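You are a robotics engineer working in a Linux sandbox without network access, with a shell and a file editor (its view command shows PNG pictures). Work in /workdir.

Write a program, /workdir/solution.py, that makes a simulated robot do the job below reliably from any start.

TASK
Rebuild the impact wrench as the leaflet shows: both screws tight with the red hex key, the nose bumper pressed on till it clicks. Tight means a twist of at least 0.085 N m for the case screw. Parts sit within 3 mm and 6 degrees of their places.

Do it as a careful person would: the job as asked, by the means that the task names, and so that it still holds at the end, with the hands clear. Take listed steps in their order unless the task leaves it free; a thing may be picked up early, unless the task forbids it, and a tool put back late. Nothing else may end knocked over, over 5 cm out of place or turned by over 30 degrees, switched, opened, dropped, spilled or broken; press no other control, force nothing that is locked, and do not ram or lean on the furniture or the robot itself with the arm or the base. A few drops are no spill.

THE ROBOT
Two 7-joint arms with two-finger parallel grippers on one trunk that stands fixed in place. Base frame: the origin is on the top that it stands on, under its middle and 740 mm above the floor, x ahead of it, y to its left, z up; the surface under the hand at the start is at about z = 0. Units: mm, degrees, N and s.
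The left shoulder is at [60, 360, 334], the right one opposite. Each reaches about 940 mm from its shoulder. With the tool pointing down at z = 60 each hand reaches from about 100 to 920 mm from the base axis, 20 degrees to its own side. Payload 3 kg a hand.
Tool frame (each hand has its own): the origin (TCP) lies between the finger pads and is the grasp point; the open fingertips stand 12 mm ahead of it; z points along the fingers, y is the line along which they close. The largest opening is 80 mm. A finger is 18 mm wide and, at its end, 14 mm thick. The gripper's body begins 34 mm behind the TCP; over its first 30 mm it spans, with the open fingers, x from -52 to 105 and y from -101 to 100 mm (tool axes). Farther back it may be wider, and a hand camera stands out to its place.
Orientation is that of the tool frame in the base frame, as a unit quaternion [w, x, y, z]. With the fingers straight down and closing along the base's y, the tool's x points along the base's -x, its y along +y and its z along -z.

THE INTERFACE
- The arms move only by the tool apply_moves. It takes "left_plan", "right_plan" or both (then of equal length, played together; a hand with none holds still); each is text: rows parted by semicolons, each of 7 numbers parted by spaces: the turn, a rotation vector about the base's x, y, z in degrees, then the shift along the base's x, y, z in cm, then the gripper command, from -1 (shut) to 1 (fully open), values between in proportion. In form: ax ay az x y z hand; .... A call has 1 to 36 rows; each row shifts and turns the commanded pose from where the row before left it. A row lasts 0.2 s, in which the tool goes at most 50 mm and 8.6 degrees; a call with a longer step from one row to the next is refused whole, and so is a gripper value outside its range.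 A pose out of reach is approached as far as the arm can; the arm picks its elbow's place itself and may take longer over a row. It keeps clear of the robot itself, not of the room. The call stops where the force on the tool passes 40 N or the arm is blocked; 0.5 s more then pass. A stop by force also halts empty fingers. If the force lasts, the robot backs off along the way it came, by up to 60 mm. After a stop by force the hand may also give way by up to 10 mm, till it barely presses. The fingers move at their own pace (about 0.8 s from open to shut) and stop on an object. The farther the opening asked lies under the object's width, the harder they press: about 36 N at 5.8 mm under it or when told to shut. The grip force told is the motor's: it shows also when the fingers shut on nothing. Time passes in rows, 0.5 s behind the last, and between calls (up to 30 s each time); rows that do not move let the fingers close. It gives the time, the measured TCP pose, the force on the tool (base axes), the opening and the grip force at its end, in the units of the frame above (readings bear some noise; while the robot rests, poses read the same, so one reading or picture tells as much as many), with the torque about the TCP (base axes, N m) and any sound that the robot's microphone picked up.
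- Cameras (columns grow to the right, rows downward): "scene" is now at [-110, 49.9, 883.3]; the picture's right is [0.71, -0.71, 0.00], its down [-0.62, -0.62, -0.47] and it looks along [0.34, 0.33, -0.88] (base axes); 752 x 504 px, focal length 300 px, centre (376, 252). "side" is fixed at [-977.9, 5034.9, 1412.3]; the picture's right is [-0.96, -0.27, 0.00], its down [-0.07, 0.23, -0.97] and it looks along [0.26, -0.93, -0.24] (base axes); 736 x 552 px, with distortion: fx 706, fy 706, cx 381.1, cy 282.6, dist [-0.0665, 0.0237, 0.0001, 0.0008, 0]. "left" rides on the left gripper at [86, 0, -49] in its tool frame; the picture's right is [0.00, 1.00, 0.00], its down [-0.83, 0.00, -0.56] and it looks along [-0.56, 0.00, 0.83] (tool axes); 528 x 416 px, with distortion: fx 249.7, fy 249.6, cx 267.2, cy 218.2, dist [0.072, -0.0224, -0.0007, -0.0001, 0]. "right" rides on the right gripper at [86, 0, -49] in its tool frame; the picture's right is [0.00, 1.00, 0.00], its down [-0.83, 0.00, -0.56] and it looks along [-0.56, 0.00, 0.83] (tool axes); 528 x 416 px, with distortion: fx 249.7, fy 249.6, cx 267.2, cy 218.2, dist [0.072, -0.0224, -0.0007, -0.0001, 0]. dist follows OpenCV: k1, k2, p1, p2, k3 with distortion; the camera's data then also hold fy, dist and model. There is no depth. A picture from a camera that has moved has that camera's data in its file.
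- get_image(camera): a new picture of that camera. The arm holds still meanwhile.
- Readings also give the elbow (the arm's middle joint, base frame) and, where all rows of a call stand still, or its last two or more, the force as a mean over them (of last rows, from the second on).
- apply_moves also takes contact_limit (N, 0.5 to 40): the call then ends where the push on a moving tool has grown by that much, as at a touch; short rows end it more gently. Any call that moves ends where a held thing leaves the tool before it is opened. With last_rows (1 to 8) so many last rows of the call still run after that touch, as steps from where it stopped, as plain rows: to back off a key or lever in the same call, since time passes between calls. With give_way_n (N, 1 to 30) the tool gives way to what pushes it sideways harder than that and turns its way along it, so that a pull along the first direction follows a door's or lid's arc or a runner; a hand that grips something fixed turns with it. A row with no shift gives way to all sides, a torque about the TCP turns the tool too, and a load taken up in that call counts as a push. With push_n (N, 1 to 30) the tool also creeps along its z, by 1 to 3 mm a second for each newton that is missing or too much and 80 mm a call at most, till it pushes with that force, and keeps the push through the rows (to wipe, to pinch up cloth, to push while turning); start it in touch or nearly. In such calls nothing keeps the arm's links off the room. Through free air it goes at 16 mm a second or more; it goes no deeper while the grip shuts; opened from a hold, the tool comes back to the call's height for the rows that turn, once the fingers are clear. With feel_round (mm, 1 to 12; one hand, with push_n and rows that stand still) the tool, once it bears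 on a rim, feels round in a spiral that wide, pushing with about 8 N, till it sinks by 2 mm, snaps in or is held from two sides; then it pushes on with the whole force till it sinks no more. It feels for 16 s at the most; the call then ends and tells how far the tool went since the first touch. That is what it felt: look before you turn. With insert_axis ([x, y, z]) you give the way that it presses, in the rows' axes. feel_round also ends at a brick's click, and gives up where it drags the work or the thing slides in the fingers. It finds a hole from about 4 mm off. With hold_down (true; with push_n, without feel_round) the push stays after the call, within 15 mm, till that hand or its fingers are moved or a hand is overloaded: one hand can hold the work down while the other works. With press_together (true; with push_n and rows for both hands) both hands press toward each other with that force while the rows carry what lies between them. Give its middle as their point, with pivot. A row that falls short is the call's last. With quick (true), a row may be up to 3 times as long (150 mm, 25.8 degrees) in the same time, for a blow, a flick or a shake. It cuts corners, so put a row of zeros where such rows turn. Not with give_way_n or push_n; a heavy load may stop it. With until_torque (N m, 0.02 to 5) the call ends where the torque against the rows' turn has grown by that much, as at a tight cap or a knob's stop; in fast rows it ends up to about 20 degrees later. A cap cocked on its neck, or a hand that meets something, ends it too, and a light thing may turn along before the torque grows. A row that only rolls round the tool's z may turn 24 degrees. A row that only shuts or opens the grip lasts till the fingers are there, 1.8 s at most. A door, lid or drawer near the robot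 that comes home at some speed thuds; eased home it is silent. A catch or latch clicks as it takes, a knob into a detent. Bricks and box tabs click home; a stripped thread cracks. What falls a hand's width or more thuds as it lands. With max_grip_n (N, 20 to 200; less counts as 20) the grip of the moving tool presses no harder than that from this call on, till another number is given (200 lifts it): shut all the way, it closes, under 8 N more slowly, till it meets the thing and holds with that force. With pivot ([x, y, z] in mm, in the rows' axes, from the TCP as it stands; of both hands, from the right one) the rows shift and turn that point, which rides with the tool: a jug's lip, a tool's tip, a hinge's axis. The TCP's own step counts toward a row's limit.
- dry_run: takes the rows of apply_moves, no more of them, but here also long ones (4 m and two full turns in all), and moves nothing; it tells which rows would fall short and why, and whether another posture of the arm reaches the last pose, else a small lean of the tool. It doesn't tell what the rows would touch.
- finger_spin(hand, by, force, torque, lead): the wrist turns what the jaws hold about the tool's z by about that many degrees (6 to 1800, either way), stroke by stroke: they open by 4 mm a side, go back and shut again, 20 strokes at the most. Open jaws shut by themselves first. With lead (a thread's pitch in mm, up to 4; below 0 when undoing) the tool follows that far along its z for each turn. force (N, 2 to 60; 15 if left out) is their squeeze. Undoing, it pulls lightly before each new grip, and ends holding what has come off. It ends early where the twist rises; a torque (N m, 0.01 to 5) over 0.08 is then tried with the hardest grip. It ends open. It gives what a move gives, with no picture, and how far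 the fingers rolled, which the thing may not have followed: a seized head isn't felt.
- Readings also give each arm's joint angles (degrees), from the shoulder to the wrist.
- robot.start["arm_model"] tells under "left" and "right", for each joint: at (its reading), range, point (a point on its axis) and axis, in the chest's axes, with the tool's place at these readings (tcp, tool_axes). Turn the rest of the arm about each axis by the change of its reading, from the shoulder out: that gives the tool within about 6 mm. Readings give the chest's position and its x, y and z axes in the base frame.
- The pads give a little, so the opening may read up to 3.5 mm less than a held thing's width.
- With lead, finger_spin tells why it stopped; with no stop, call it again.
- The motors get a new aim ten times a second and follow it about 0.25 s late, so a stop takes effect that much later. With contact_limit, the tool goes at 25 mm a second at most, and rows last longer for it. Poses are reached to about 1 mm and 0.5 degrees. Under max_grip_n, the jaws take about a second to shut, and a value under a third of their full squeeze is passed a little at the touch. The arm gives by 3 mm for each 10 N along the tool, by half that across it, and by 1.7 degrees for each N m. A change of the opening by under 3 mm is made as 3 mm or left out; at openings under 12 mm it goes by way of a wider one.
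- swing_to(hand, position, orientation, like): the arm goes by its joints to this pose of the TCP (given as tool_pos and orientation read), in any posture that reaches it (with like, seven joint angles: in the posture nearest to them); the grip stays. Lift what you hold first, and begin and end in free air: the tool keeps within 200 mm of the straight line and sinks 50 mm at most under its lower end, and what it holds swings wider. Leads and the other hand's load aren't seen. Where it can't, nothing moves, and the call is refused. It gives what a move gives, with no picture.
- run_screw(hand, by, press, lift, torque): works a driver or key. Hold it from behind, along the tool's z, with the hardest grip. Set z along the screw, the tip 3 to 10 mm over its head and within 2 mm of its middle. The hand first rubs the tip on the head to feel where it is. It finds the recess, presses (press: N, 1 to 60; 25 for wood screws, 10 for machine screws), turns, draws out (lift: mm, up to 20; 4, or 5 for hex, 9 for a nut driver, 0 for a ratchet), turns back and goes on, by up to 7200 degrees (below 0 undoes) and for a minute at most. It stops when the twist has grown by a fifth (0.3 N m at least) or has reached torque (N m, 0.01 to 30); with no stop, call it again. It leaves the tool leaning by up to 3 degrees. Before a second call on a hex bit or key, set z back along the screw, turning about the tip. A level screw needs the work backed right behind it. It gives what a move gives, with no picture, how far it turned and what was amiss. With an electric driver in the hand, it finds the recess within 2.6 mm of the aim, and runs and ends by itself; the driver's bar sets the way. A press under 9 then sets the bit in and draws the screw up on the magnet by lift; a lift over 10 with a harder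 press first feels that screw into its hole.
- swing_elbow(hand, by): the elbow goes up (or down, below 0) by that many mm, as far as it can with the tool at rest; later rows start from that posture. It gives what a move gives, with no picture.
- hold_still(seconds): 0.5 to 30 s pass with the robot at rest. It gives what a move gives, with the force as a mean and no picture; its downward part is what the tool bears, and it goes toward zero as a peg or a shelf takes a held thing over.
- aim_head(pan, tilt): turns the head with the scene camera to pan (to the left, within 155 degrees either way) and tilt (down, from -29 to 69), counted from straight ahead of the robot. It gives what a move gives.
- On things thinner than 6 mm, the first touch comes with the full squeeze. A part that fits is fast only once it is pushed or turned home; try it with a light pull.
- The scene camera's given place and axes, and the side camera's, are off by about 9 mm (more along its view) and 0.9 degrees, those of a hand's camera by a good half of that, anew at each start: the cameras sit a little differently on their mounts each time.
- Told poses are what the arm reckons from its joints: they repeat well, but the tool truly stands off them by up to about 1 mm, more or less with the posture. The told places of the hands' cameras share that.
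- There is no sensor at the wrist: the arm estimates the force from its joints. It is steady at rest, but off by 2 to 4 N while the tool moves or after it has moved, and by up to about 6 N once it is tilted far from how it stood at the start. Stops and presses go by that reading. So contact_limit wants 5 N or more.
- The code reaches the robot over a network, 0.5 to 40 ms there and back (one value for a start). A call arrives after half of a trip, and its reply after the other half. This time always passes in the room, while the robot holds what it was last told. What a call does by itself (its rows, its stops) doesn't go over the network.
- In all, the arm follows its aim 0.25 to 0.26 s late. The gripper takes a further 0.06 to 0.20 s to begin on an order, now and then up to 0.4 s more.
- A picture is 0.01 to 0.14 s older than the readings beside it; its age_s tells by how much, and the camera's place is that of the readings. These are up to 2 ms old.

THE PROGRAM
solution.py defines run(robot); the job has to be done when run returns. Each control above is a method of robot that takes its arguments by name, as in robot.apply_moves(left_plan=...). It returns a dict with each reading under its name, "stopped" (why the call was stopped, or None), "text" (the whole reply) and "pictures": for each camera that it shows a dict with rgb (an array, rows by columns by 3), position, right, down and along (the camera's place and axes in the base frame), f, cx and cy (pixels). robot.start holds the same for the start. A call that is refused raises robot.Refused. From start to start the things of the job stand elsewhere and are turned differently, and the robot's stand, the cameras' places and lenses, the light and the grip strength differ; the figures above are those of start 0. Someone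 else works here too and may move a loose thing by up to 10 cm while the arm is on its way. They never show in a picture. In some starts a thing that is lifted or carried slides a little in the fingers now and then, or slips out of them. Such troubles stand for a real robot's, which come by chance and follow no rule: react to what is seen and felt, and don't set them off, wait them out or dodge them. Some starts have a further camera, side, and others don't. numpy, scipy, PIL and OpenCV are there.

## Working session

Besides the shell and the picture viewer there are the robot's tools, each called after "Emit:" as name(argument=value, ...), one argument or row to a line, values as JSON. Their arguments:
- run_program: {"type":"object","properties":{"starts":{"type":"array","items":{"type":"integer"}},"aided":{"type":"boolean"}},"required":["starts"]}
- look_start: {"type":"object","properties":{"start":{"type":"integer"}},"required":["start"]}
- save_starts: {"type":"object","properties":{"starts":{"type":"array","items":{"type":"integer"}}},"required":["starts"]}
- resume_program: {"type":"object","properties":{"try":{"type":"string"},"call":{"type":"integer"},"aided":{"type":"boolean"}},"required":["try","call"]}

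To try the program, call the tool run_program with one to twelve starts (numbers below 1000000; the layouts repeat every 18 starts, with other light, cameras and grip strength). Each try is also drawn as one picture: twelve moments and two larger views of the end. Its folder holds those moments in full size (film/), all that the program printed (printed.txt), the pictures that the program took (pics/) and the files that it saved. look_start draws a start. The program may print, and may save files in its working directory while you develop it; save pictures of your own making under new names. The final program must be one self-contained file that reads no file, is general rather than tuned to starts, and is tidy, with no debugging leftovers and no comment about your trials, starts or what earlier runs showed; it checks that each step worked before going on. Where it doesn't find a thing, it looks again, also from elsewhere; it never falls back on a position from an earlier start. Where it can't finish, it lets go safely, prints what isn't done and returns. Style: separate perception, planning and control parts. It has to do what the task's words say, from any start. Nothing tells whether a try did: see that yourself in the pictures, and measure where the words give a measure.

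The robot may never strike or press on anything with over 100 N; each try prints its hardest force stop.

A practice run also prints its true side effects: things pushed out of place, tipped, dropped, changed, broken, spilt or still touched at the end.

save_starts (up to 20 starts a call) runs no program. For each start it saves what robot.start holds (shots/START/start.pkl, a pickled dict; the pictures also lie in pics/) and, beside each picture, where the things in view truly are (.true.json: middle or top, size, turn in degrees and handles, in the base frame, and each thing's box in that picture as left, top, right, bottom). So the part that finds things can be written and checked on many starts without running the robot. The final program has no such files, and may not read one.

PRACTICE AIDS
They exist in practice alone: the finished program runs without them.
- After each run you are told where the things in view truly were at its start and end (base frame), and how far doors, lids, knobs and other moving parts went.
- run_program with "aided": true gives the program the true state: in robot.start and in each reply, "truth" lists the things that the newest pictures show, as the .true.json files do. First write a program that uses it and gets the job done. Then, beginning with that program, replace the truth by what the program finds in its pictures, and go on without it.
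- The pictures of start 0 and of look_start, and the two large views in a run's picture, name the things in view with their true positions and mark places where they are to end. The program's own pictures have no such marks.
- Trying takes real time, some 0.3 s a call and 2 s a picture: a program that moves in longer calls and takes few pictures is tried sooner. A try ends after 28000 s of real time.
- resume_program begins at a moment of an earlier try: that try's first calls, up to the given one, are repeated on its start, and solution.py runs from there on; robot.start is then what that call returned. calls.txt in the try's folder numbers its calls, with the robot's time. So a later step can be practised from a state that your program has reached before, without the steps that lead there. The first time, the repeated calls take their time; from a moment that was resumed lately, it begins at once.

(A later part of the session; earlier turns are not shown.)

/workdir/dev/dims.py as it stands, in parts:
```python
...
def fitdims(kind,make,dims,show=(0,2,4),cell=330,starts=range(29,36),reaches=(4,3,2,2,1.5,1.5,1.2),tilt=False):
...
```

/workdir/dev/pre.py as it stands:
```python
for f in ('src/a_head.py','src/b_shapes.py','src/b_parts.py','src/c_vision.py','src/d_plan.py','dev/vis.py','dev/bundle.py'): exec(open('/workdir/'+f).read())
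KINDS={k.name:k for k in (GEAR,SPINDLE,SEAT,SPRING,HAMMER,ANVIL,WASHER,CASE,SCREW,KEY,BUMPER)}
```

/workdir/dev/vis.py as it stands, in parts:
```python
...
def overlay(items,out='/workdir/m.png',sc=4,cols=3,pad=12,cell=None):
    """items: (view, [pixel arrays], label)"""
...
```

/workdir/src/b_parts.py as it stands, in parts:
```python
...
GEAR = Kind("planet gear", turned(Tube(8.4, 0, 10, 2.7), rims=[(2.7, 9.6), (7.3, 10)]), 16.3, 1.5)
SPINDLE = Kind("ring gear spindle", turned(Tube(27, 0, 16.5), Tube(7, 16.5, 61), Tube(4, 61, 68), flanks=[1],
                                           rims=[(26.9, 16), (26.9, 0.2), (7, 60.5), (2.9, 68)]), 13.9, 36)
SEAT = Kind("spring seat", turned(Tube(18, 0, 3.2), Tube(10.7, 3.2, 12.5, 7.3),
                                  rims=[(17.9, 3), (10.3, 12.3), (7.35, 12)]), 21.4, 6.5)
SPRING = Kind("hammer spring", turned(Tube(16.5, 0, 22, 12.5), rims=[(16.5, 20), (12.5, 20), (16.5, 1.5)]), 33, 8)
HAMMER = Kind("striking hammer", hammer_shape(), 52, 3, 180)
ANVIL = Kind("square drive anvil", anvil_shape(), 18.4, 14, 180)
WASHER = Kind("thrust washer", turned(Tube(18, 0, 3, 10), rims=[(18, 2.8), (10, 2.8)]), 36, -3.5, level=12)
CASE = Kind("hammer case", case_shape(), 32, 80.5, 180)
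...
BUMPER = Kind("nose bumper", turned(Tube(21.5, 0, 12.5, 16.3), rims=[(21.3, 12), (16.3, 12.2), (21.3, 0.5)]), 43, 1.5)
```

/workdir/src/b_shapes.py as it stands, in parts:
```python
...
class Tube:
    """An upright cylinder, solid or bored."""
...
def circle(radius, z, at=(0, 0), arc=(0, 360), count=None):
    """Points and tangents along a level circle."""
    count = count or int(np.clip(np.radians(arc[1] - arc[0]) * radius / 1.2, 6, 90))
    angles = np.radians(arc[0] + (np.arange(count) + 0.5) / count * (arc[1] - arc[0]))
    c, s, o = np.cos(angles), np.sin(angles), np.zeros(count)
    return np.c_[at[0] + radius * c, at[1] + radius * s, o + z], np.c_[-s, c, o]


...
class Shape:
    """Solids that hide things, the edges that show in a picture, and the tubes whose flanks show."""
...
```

View /workdir/m.png

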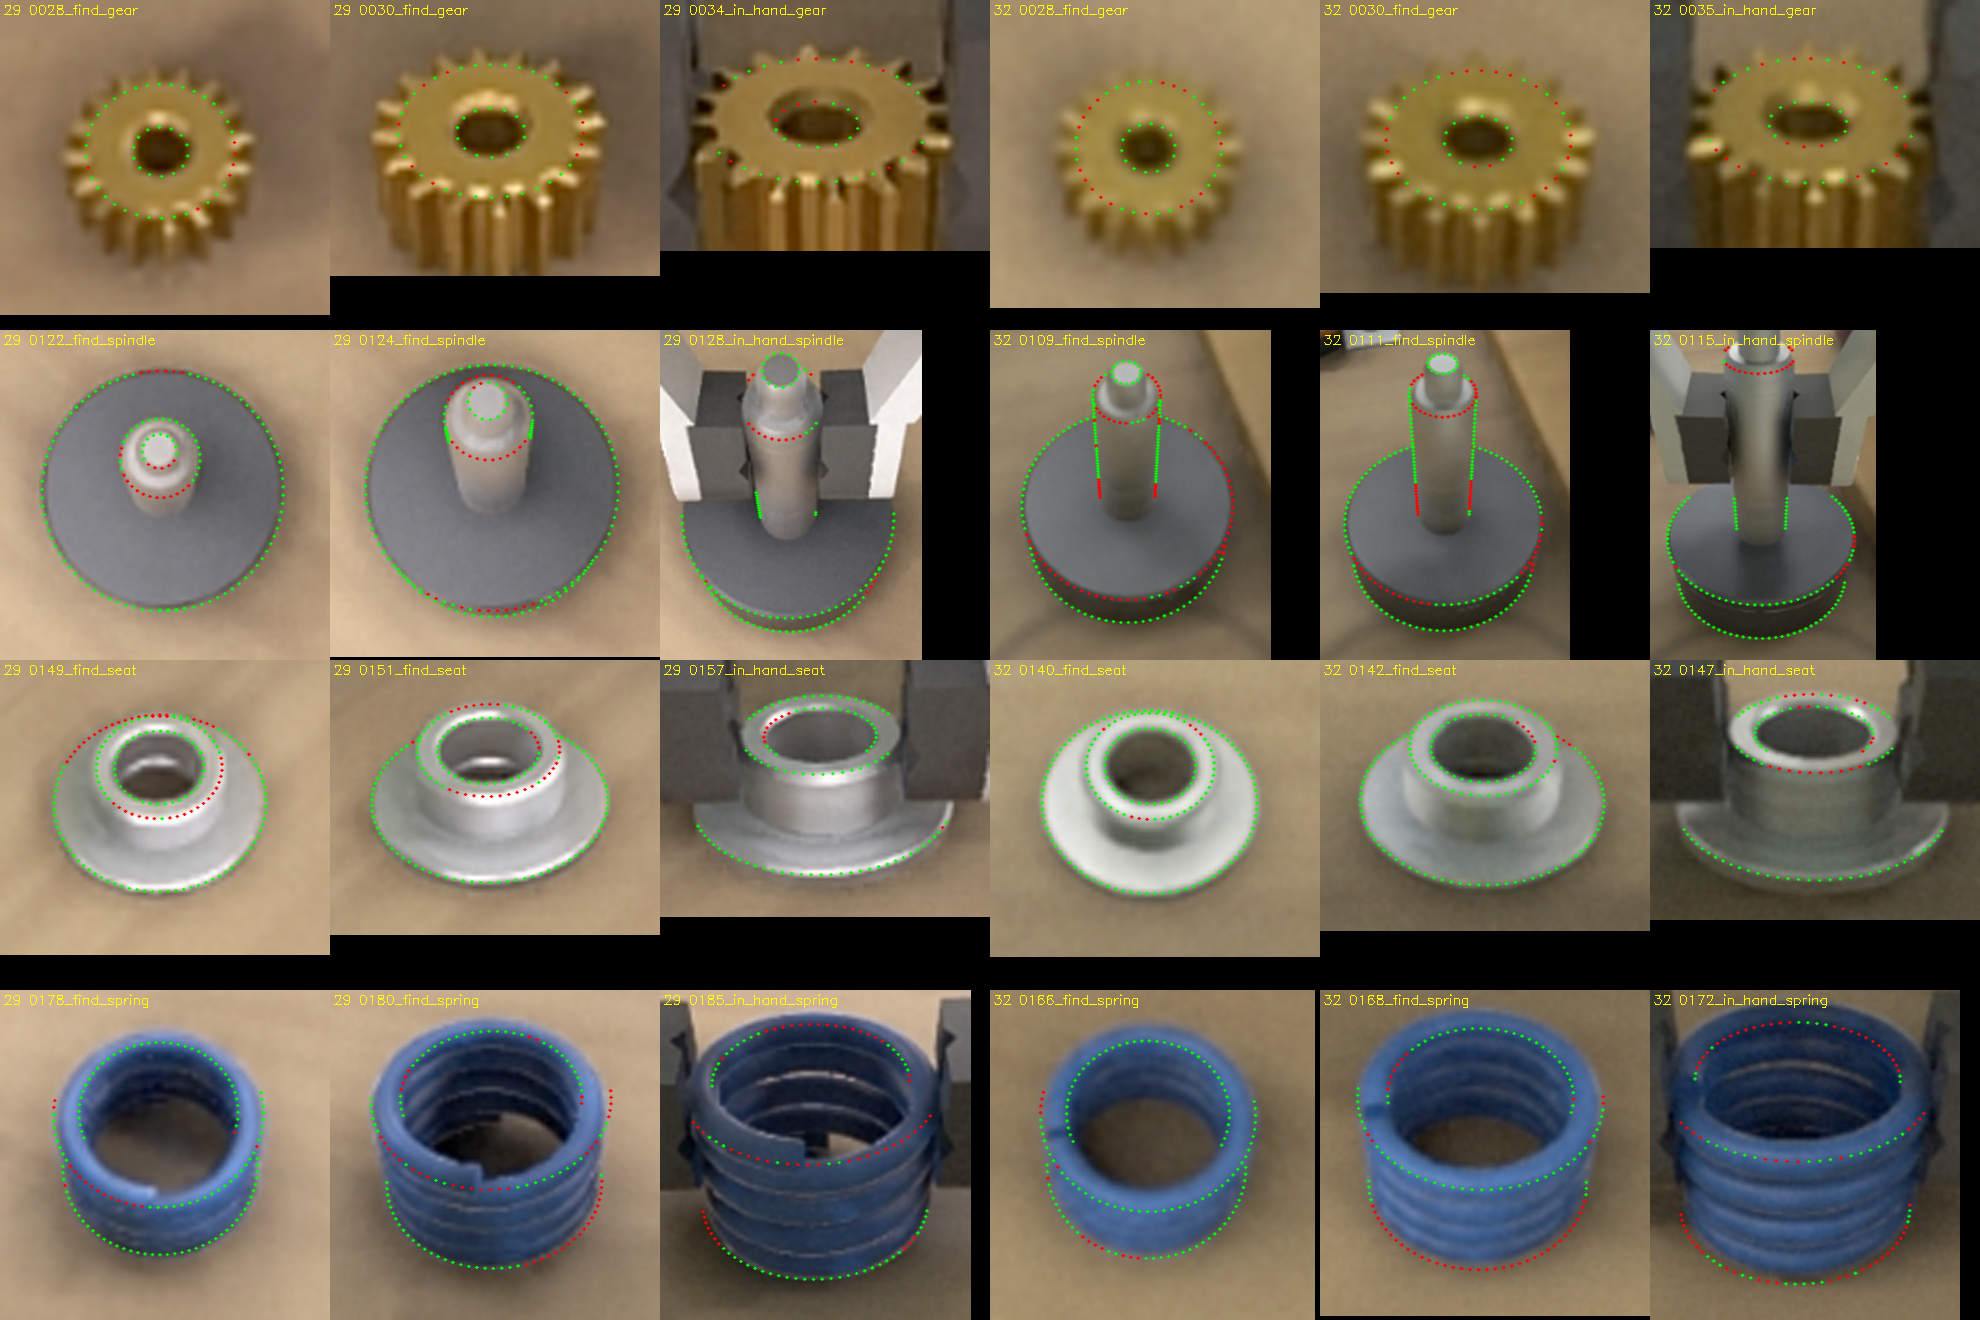

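```bash
cd /workdir; cat > dev/t22.py <<'E'
exec(open('/workdir/dev/dims.py').read())
def rims(tubes,R,flanks=()):
    dims={}
    for i,(r,z) in enumerate(R): dims['r%d'%i]=(r,.7); dims['z%d'%i]=(z,.7)
    return (lambda p:Shape(tubes,[circle(p['r%d'%i],p['z%d'%i],count=int(np.clip(R[i][0]*5,16,80))) for i in range(len(R))],[tubes[i] for i in flanks])),dims
it=[]
fitdims(GEAR,*rims([Tube(7,0,9.6,2.9)],[(2.7,9.4),(7.1,10)]))
fitdims(SPINDLE,*rims([Tube(26.7,0,16),Tube(6.8,16,60),Tube(3.8,61,67.5)],[(26.9,16),(26.9,.2),(2.9,68)],[1]))
fitdims(SEAT,*rims([Tube(17.7,0,2.6),Tube(10.3,3,11.8,7.6)],[(17.9,2.6),(10.3,12.3),(7.35,12),(17.9,.3)]))
it+=fitdims(SPRING,*rims([Tube(16,2,19,13)],[(16,19.5),(12.7,19.5),(16,2)],[0]),show=(3,))
it+=fitdims(WASHER,*rims([Tube(17.8,0,2.8,10.3)],[(18,2.8),(10,2.8),(18,.2)]),show=(3,))
it+=fitdims(BUMPER,*rims([Tube(21,0,11,16.6)],[(21.3,11.5),(16.3,12),(21.3,.5)],[0]),show=(0,1))
for k in (HAMMER,ANVIL,CASE): it+=fitdims(k,lambda p:k.shape,{},show=(0,3))
overlay(it,cell=330,cols=6)
E
time python3 dev/t22.py
```

```text
planet gear {'r0': 2.5, 'z0': 9.78, 'r1': 7.57, 'z1': 10.15}
 match [0.7  0.59 0.61] xyz mean/sd [-0.2  -0.26  0.02] [0.34 0.44 0.18]
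 edges [(0, 336, 0.83), (1, 666, 0.54)]
ring gear spindle {'r0': 26.91, 'z0': 16.23, 'r1': 26.81, 'z1': 0.97, 'r2': 2.74, 'z2': 68.07}
 match [0.65 0.67 0.73] xyz mean/sd [ 0.02 -0.15  0.05] [0.39 0.41 0.21]
 edges [(0, 1399, 0.68), (1, 727, 0.71), (2, 301, 0.74), (3, 465, 0.57), (4, 474, 0.63)]
spring seat {'r0': 17.86, 'z0': 2.57, 'r1': 10.28, 'z1': 12.28, 'r2': 7.22, 'z2': 11.78, 'r3': 17.85, 'z3': 2.55}
 match [0.79 0.83 0.82] xyz mean/sd [0.27 0.14 0.09] [0.58 0.79 0.15]
 edges [(0, 1257, 0.85), (1, 982, 0.71), (2, 754, 0.81), (3, 1258, 0.85)]
hammer spring {'r0': 15.94, 'z0': 20.44, 'r1': 12.83, 'z1': 20.34, 'r2': 15.99, 'z2': 3.15}
 match [0.76 0.65 0.49] xyz mean/sd [0.02 0.17 0.14] [0.41 0.42 0.16]
 edges [(0, 1537, 0.62), (1, 1323, 0.58), (2, 814, 0.74), (3, 191, 0.78), (4, 184, 0.77)]
thrust washer {'r0': 17.7, 'z0': 3.28, 'r1': 10.19, 'z1': 3.55, 'r2': 18.0, 'z2': 0.2}
 match [0.87 0.79 0.64] xyz mean/sd [-0.04  0.1   0.06] [0.22 0.28 0.15]
 edges [(0, 1536, 0.72), (1, 1050, 0.85)]
nose bumper {'r0': 21.36, 'z0': 11.6, 'r1': 16.12, 'z1': 12.01, 'r2': 21.2, 'z2': 1.78}
 match [0.74 0.65 0.52] xyz mean/sd [-0.15 -0.22  0.15] [0.6  0.57 0.3 ]
 edges [(0, 661, 0.66), (1, 720, 0.58), (2, 330, 0.79), (3, 48, 0.49), (4, 48, 0.68)]
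striking hammer {}
 match [0.62 0.49 0.43] xyz mean/sd [-0.24  0.27 -0.34] [0.41 0.64 0.28]
 edges [(0, 1217, 0.58), (1, 683, 0.62), (2, 849, 0.3), (3, 160, 0.67), (4, 60, 0.75), (5, 60, 0.77), (6, 57, 0.74), (7, 57, 0.75), (8, 160, 0.65), (9, 160, 0.49), (10, 168, 0.56), (11, 63, 0.7), (12, 63, 0.72), (13, 60, 0.75)]
square drive anvil {}
 match [0.65 0.64 0.52] xyz mean/sd [-0.03 -0.   -0.02] [0.19 0.37 0.22]
 edges [(0, 393, 0.51), (1, 124, 0.74), (2, 341, 0.62), (3, 120, 0.63), (4, 273, 0.7), (5, 54, 0.79), (6, 116, 0.76), (7, 78, 0.79), (8, 132, 0.27), (9, 109, 0.71), (10, 78, 0.56), (11, 111, 0.48), (12, 139, 0.54), (13, 159, 0.82)]
hammer case {}
 match [0.53 0.51 0.44] xyz mean/sd [-0.27  0.15  0.22] [0.47 0.29 0.23]
 edges [(0, 1523, 0.29), (1, 1586, 0.55), (2, 998, 0.67), (3, 376, 0.43), (5, 57, 0.29), (6, 126, 0.3), (7, 339, 0.43), (9, 94, 0.33), (10, 112, 0.37), (11, 683, 0.67), (12, 492, 0.6)]
real	0m16.259s
user	0m19.516s
sys	0m1.200s
```

View /workdir/m.png

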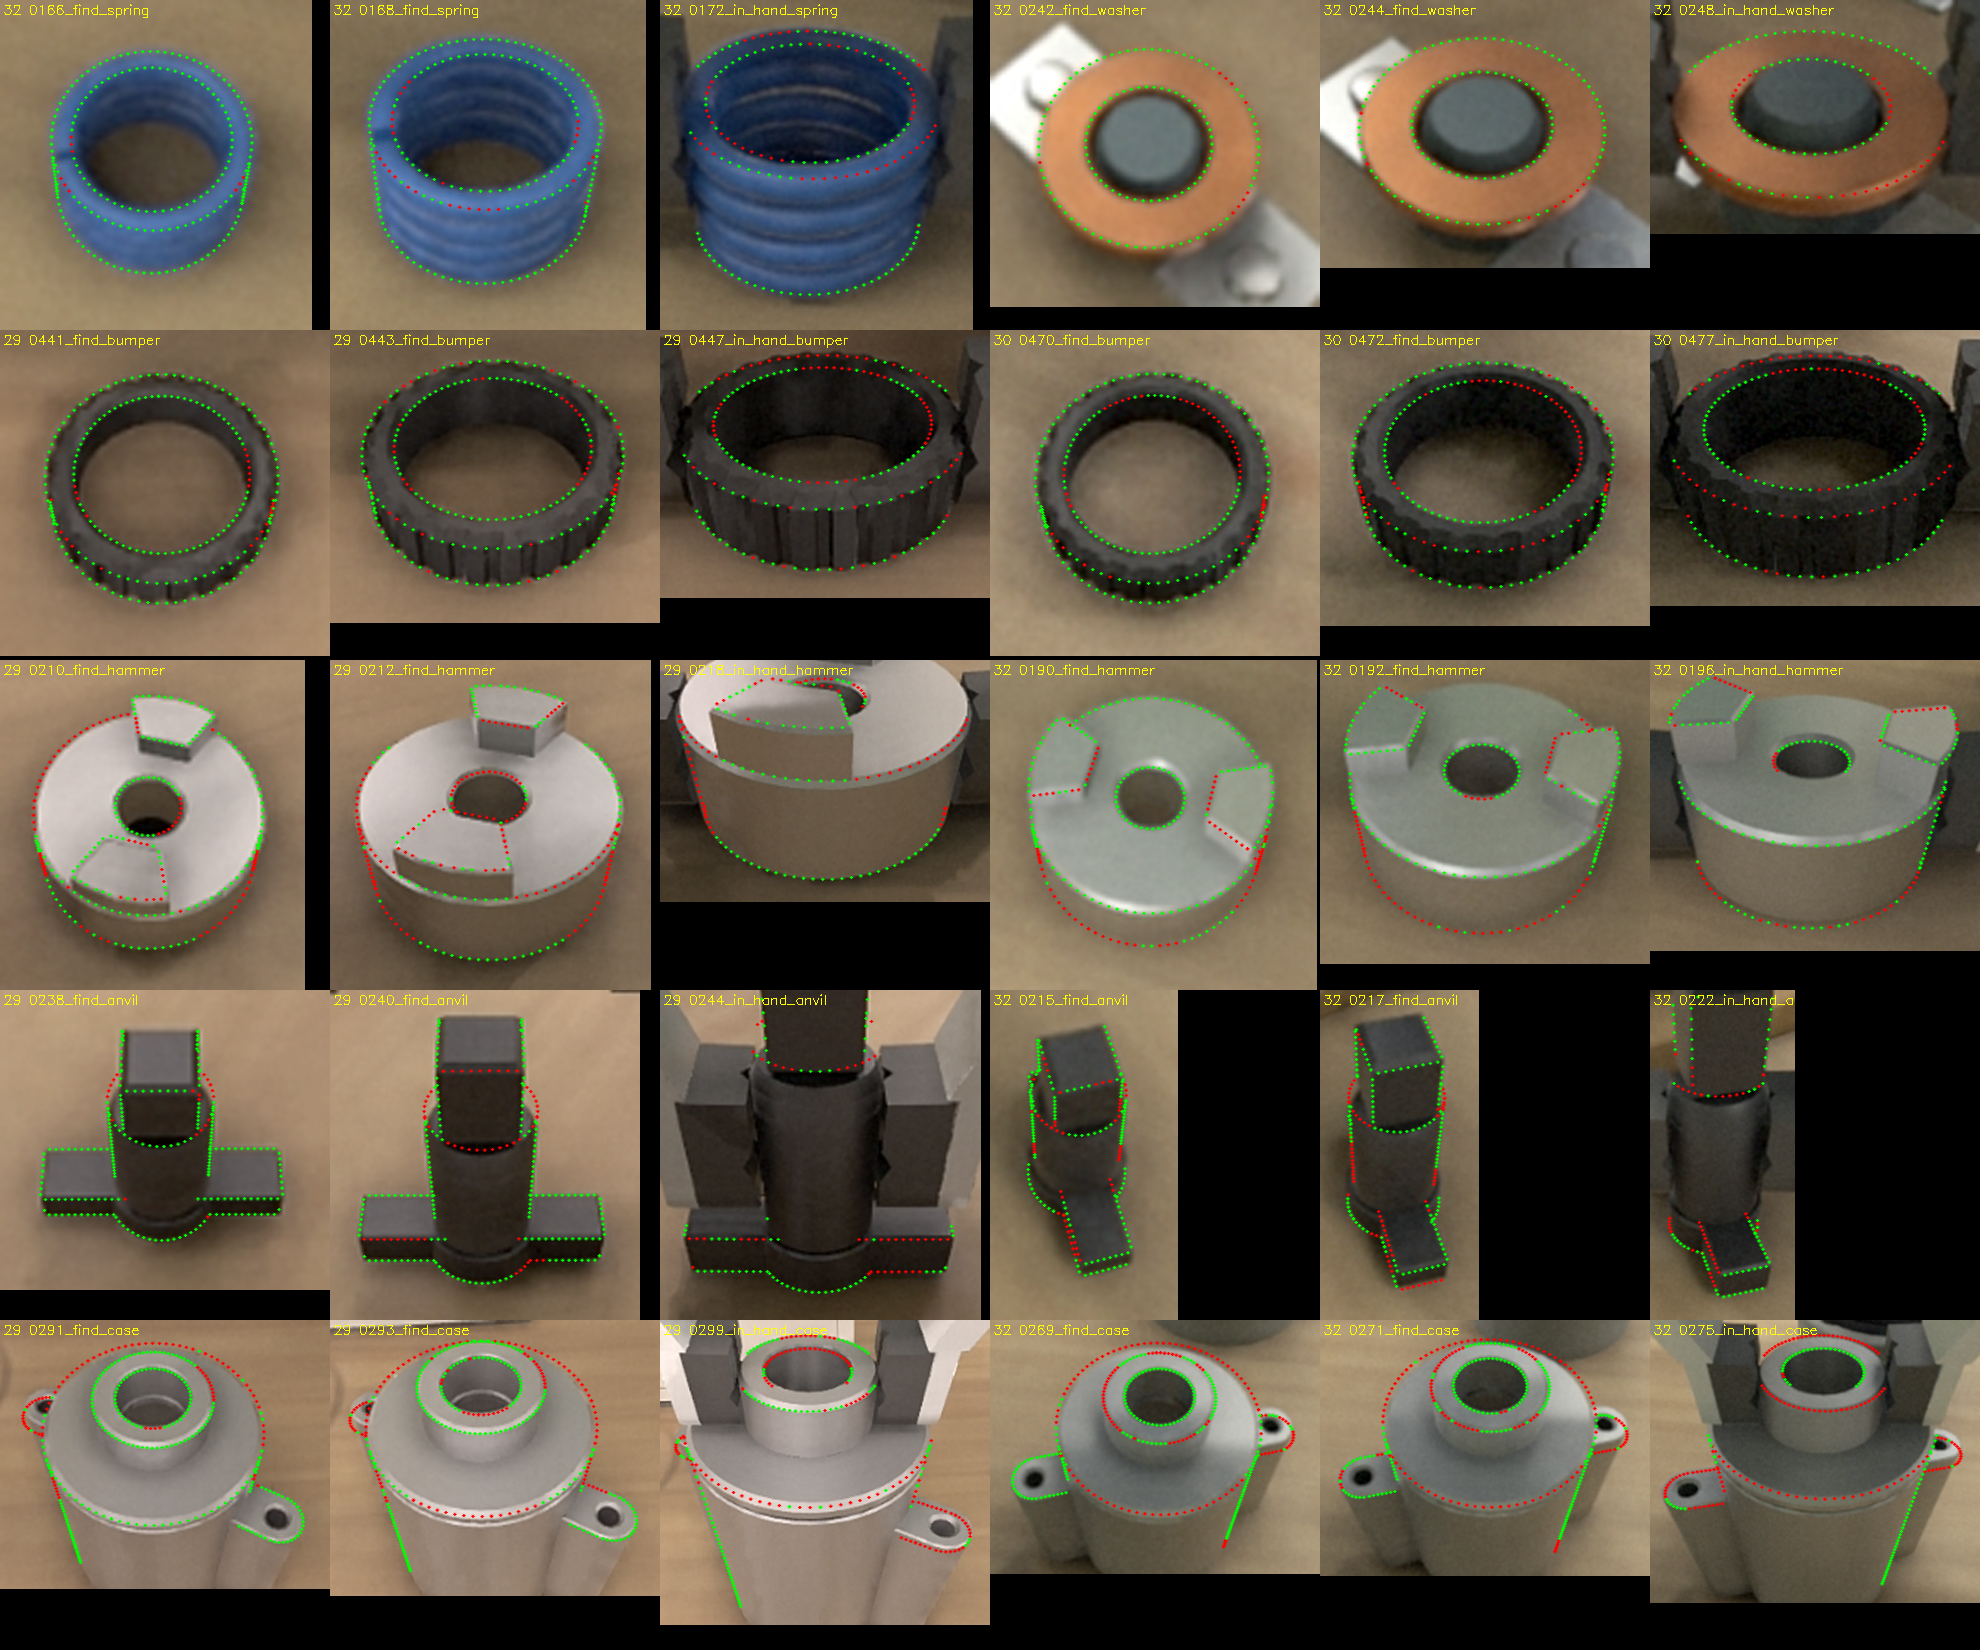

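```bash
cd /workdir; wc -l src/* dev/*.py | tail -80; cat src/a_head.py src/b_shapes.py src/b_parts.py
```

```text
    93 src/a_head.py
   101 src/b_parts.py
   125 src/b_shapes.py
   134 src/c_vision.py
   519 src/d_plan.py
   117 src/e_ctrl.py
   151 src/f_work.py
    52 dev/bundle.py
    16 dev/crop.py
   268 dev/d_plan_old.py
    29 dev/dims.py
    18 dev/e1.py
     5 dev/e10.py
    10 dev/e11.py
    16 dev/e12.py
     5 dev/e13.py
     9 dev/e14.py
    51 dev/e15.py
    12 dev/e16.py
    32 dev/e2.py
    32 dev/e3.py
    18 dev/e4.py
    18 dev/e5.py
    12 dev/e6.py
    15 dev/e7.py
    25 dev/e8.py
    27 dev/e9.py
    26 dev/kin0.py
    34 dev/lib0.py
    15 dev/mont.py
    13 dev/off.py
     2 dev/pre.py
    48 dev/stub.py
    31 dev/t10.py
     8 dev/t11.py
    23 dev/t12.py
    14 dev/t13.py
    16 dev/t14.py
    15 dev/t15.py
     8 dev/t16.py
     7 dev/t17.py
    20 dev/t18.py
    44 dev/t19.py
    10 dev/t20.py
    47 dev/t21.py
    14 dev/t22.py
    10 dev/t3.py
    19 dev/t4.py
    13 dev/t5.py
    52 dev/t6.py
    23 dev/t7.py
    31 dev/t8.py
     8 dev/t9.py
    19 dev/t_kin.py
    29 dev/t_kin2.py
    50 dev/trace.py
    28 dev/vis.py
    88 dev/x_aided.py
  2675 total
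"""Rebuild the impact wrench on its jig, following the steps of the leaflet.

Lengths are mm, angles degrees and poses 4 x 4 matrices in the base frame.
The file has five parts: geometry, shapes, perception, planning and control.
"""
from dataclasses import dataclass, field

import cv2
import numpy as np
from scipy import ndimage
from scipy.spatial.transform import Rotation


class Trouble(Exception):
    """A step did not work out."""


class Slip(Exception):
    """A thing has left the fingers of a hand."""

    def __init__(self, hand, thing):
        super().__init__(f"the {thing.kind.name} slipped out of the {hand.side} hand")
        self.hand, self.thing = hand, thing


# =============================================================================
# Geometry
# =============================================================================

def pose(xyz=(0, 0, 0), turn=(0, 0, 0)):
    """The pose at xyz, turned by a rotation vector."""
    matrix = np.eye(4)
    matrix[:3, :3] = cv2.Rodrigues(np.radians(np.array(turn, float)))[0]
    matrix[:3, 3] = xyz
    return matrix


def standing(xyz, yaw=0.0):
    """The pose of an upright thing."""
    return pose(xyz, (0, 0, yaw))


def pointing_down(xyz, yaw=0.0):
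    """The pose of a tool that points down, its camera looking toward the bearing yaw."""
    return standing(xyz, yaw) @ pose(turn=(0, 180, 0))


def shifted(matrix, by):
    return pose(by) @ matrix


def raised(matrix, by):
    return shifted(matrix, (0, 0, by))


def inverse(matrix):
    return np.linalg.inv(matrix)


def moved(matrix, points):
    return np.asarray(points, float) @ matrix[:3, :3].T + matrix[:3, 3]


def turn_between(start, end):
    """The rotation vector, about the base axes, that takes one pose to another."""
    return Rotation.from_matrix(end[:3, :3] @ start[:3, :3].T).as_rotvec(degrees=True)


def yaw_of(matrix):
    """The turn about the vertical, for upright things and for tools that point down."""
    return float(np.degrees(np.arctan2(-matrix[0, 1], matrix[1, 1])))


def tilt_of(matrix):
    return float(np.degrees(np.arccos(np.clip(matrix[2, 2], -1, 1))))


def wrapped(angle, period=360.0):
    return (angle + period / 2) % period - period / 2


def length(vector):
    return np.linalg.norm(vector, axis=-1)


def apart(a, b):
    """The level distance between two poses."""
    return float(length(a[:2, 3] - b[:2, 3]))


def heading(angle):
    return np.array([np.cos(np.radians(angle)), np.sin(np.radians(angle)), 0.0])


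# =============================================================================
# Shapes
# =============================================================================

SKIN = 0.3


@dataclass
class Tube:
    """An upright cylinder, solid or bored."""
    radius: float
    low: float
    high: float
    bore: float = 0.0
    at: tuple = (0.0, 0.0)

    def blocks(self, points, rays):
        """Whether each ray, from its point to the eye, runs through this solid."""
        with np.errstate(divide="ignore", invalid="ignore"):
            ends = (np.array([[self.low + SKIN], [self.high - SKIN]]) - points[:, 2]) / rays[:, 2]
        first, last = np.clip(ends.min(0), 0, 1), np.clip(ends.max(0), 0, 1)
        start, run = points[:, :2] - self.at, rays[:, :2]
        closest = np.clip(-(start * run).sum(1) / np.maximum((run * run).sum(1), 1e-9), first, last)
        near, far_a, far_b = (length(start + run * t[:, None]) for t in (closest, first, last))
        return (last > first) & (near < self.radius - SKIN) & (np.maximum(far_a, far_b) > self.bore + SKIN * (self.bore > 0))

    def corners(self):
        ring = circle(self.radius, 0, self.at, count=20)[0]
        return np.r_[ring + (0, 0, self.low), ring + (0, 0, self.high)]

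    def column(self, where):
        x, y, top = moved(where, (*self.at, self.high))
        return x, y, 0, 0, 0, self.radius, top


@dataclass
class Prism:
    """An upright convex prism; its outline runs counterclockwise."""
    outline: np.ndarray
    low: float
    high: float

    def blocks(self, points, rays):
        sides = np.roll(self.outline, -1, 0) - self.outline
        normals = np.c_[sides[:, 1], -sides[:, 0], np.zeros(len(sides))] / length(sides)[:, None]
        limits = np.r_[(normals[:, :2] * self.outline).sum(1), self.high, -self.low] - SKIN
        normals = np.r_[normals, [[0, 0, 1], [0, 0, -1]]]
        rate = rays @ normals.T
        rate[np.abs(rate) < 1e-9] = 1e-9
        cross = (limits - points @ normals.T) / rate
        return np.where(rate < 0, cross, 0).max(1) < np.where(rate > 0, cross, 1).min(1)

    def corners(self):
        return np.concatenate([np.c_[self.outline, np.full(len(self.outline), z)] for z in (self.low, self.high)])

    def column(self, where):
        low, high = self.outline.min(0), self.outline.max(0)
        x, y, top = moved(where, (*(low + high) / 2, self.high))
        return x, y, yaw_of(where), *(high - low) / 2, 0, top


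def rectangle(half_x, half_y, at=(0, 0)):
    return np.array([(1, -1), (1, 1), (-1, 1), (-1, -1)]) * (half_x, half_y) + np.array(at, float)


def circle(radius, z, at=(0, 0), arc=(0, 360), count=None):
    """Points and tangents along a level circle."""
    count = count or int(np.clip(np.radians(arc[1] - arc[0]) * radius / 1.2, 6, 90))
    angles = np.radians(arc[0] + (np.arange(count) + 0.5) / count * (arc[1] - arc[0]))
    c, s, o = np.cos(angles), np.sin(angles), np.zeros(count)
    return np.c_[at[0] + radius * c, at[1] + radius * s, o + z], np.c_[-s, c, o]


def line(start, end, count=None):
    """Points and tangents along a straight edge, short of its ends."""
    start, run = np.array(start, float), np.subtract(end, start)
    count = count or int(np.clip(length(run) / 1.3, 2, 40))
    shares = (np.arange(count) + 0.8) / (count + 0.6)
    return start + shares[:, None] * run, np.tile(run / length(run), (count, 1))


def border(outline, z):
    return [line((*a, z), (*b, z)) for a, b in zip(outline, np.roll(outline, -1, 0))]


def uprights(outline, low, high):
    return [line((*corner, low), (*corner, high)) for corner in outline]


class Shape:
    """Solids that hide things, the edges that show in a picture, and the tubes whose flanks show."""

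    def __init__(self, solids, edges, flanks=()):
        self.solids, self.curves, self.flanks = list(solids), list(edges), list(flanks)
        self.corners = np.concatenate([solid.corners() for solid in self.solids])

    def columns(self, where):
        """Upright columns that cover the shape at this pose."""
        if tilt_of(where) < 10:
            return [solid.column(where) for solid in self.solids]
        corners = moved(where, self.corners)
        middle = corners[:, :2].mean(0)
        return [(*middle, 0, 0, 0, length(corners[:, :2] - middle).max(), corners[:, 2].max())]

    def hides(self, points, eye):
        hidden = np.zeros(len(points), bool)
        for solid in self.solids:
            hidden |= solid.blocks(points, eye - points)
        return hidden

    def edges(self, eye):
        """The points and tangents of the edges that can be seen from the eye, and which edge each is on."""
        curves = list(self.curves)
        for tube in self.flanks:
            toward = eye[:2] - tube.at
            spread = np.degrees(np.arccos(min(1.0, tube.radius / max(length(toward), 1e-6))))
            for side in (spread, -spread):
                foot = tube.at + tube.radius * heading(np.degrees(np.arctan2(toward[1], toward[0])) + side)[:2]
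                curves.append(line((*foot, tube.low), (*foot, tube.high)))
        points, tangents = (np.concatenate(column) for column in zip(*curves))
        owners = np.repeat(np.arange(len(curves)), [len(curve[0]) for curve in curves])
        seen = ~self.hides(points, eye)
        return points[seen], tangents[seen], owners[seen]


def turned(*tubes, rims=(), flanks=()):
    """A shape made of tubes, with level circles (radius, z) as its edges."""
    return Shape(tubes, [circle(radius, z) for radius, z in rims], [tubes[index] for index in flanks])


def hammer_shape():
    body = Tube(25.8, 0, 20, 7.4)
    solids, edges = [body], [circle(25.6, 19.6), circle(7.4, 19.4), circle(25.8, 0.3)]
    for side in (0, 180):
        lug = np.array([14 * heading(side - 23.5)] + [25.3 * heading(side + a) for a in np.linspace(-23.5, 23.5, 5)]
                       + [14 * heading(side + 23.5)])[:, :2]
        solids.append(Prism(lug, 20, 27))
        edges += border(lug, 26.9)
    return Shape(solids, edges, [body])


def anvil_shape():
    wings, square = rectangle(5.5, 23.6), rectangle(6.3, 6.3)
    collar, shaft = Tube(11, 0, 7.3), Tube(9.25, 7.3, 35.3)
    edges = border(wings, 7.3) + border(wings, 0.2) + border(square, 48.2) + uprights(square, 35.3, 48)
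    return Shape([Prism(wings, 0, 7.3), Prism(square, 35.3, 49), collar, shaft],
                 edges + [circle(11, 0.2), circle(9.25, 35.3)], [shaft])


def case_shape():
    body, nose = Tube(31, 0, 79), Tube(16, 79, 91, 10)
    solids, edges = [body, nose], [circle(31, 78.5), circle(16, 90.6), circle(10, 90.4)]
    for side in (1, -1):
        at = (41 * side, 0)
        solids += [Tube(7.5, 0, 57, at=at), Prism(rectangle(6, 7.5, (35 * side, 0)), 0, 57)]
        edges += [circle(7.5, 56.7, at, (-90 * side, 180 - 90 * side)), circle(3.4, 56.6, at)]
        edges += [line((31 * side, y, 56.7), (41 * side, y, 56.7)) for y in (7.5, -7.5)]
    return Shape(solids, edges, [body])


def key_shape():
    handle, shank = rectangle(39, 7.5), Tube(2.7, 0, 101)
    return Shape([Prism(handle, 101, 116), shank], border(handle, 114), [shank])


def plate_shape():
    """The motor's plate with its three pins and two screw holes; its top is at z = 0."""
    middle, ear = 33.8, 8.8
    spread = np.degrees(np.arccos((middle - ear) / HOLE_RADIUS))
    pins = [Tube(2.4, 0, 12, at=PIN_RADIUS * heading(angle)[:2]) for angle in PIN_BEARINGS]
    solids, edges = [Tube(5.2, 0, 10), Tube(middle, -8, 0)] + pins, []
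    for side in (90, 270):
        hole = HOLE_RADIUS * heading(side)
        solids.append(Tube(ear, -8, 0, 3.7, hole[:2]))
        edges += [circle(middle, -0.2, arc=(side + spread, side + 180 - spread)), circle(3.75, 0, hole[:2]),
                  circle(ear, -0.2, hole[:2], (side - spread, side + spread))]
        edges += [line(middle * heading(angle) - (0, 0, 0.2), hole + ear * heading(angle) - (0, 0, 0.2))
                  for angle in (side - spread, side + spread)]
    return Shape(solids, edges)


PIN_RADIUS, PIN_BEARINGS, HOLE_RADIUS, PLATE_HEIGHT = 13.5, (0, 120, 240), 41.0, 70.0
PLATE = plate_shape()
JIG = Shape([Prism(rectangle(110, 60, (60, 0)), -70, -58), Tube(32, -58, -8), Prism(rectangle(56, 18, (78, 0)), -58, -21),
             Prism(rectangle(13, 8, (55, 0)), -58, -13), Prism(rectangle(13, 30, (145.5, 0)), -58, -8),
             Prism(rectangle(3, 23, (103, 0)), -58, -16), Prism(rectangle(3, 45, (103, 0)), -58, -52)], [])
RACK = Shape([Prism(rectangle(18, 85, (0, 60)), 0, 46), Prism(rectangle(12, 107, (0, 60)), 0, 6)], [])


@dataclass(eq=False)
class Kind:
    """A kind of loose part. Its frame is at the middle of its foot."""
    name: str
    shape: Shape
    width: float            # across the place where it is gripped
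    floor: float            # how far above its foot the fingertips stay
    period: float = 0       # the turn after which it looks the same; 0 if it is round
    level: float = 0        # the height of its foot where it waits
    turns: tuple = ()
    slide: float = 0

    def __post_init__(self):
        self.height = self.shape.corners[:, 2].max()
        self.reach = length(self.shape.corners[:, :2]).max()
        self.opening, self.release = self.width + 16, self.width + 8
        self.lift = 55 if self.level == 4 else 15
        self.close_look = max(40, self.height + 12 - self.floor)
        self.hovers = (max(120 - self.floor - self.level, self.close_look + 25), self.close_look + 25, self.close_look)


GEAR = Kind("planet gear", turned(Tube(8.4, 0, 10, 2.7), rims=[(2.7, 9.6), (7.3, 10)]), 16.3, 1.5)
SPINDLE = Kind("ring gear spindle", turned(Tube(27, 0, 16.5), Tube(7, 16.5, 61), Tube(4, 61, 68), flanks=[1],
                                           rims=[(26.9, 16), (26.9, 0.2), (7, 60.5), (2.9, 68)]), 13.9, 36)
SEAT = Kind("spring seat", turned(Tube(18, 0, 3.2), Tube(10.7, 3.2, 12.5, 7.3),
                                  rims=[(17.9, 3), (10.3, 12.3), (7.35, 12)]), 21.4, 6.5)
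SPRING = Kind("hammer spring", turned(Tube(16.5, 0, 22, 12.5), rims=[(16.5, 20), (12.5, 20), (16.5, 1.5)]), 33, 8)
HAMMER = Kind("striking hammer", hammer_shape(), 52, 3, 180)
ANVIL = Kind("square drive anvil", anvil_shape(), 18.4, 14, 180)
WASHER = Kind("thrust washer", turned(Tube(18, 0, 3, 10), rims=[(18, 2.8), (10, 2.8)]), 36, -3.5, level=12)
CASE = Kind("hammer case", case_shape(), 32, 80.5, 180)
SCREW = Kind("case screw", turned(Tube(5, 66, 72), Tube(3, 0, 66), rims=[(5, 71.6), (5, 66.2)], flanks=[0, 1]),
             10, 63, level=4, slide=3)
KEY = Kind("red hex key", key_shape(), 15, 98, 180, level=4, turns=(0, 180))
BUMPER = Kind("nose bumper", turned(Tube(21.5, 0, 12.5, 16.3), rims=[(21.3, 12), (16.3, 12.2), (21.3, 0.5)]), 43, 1.5)
```

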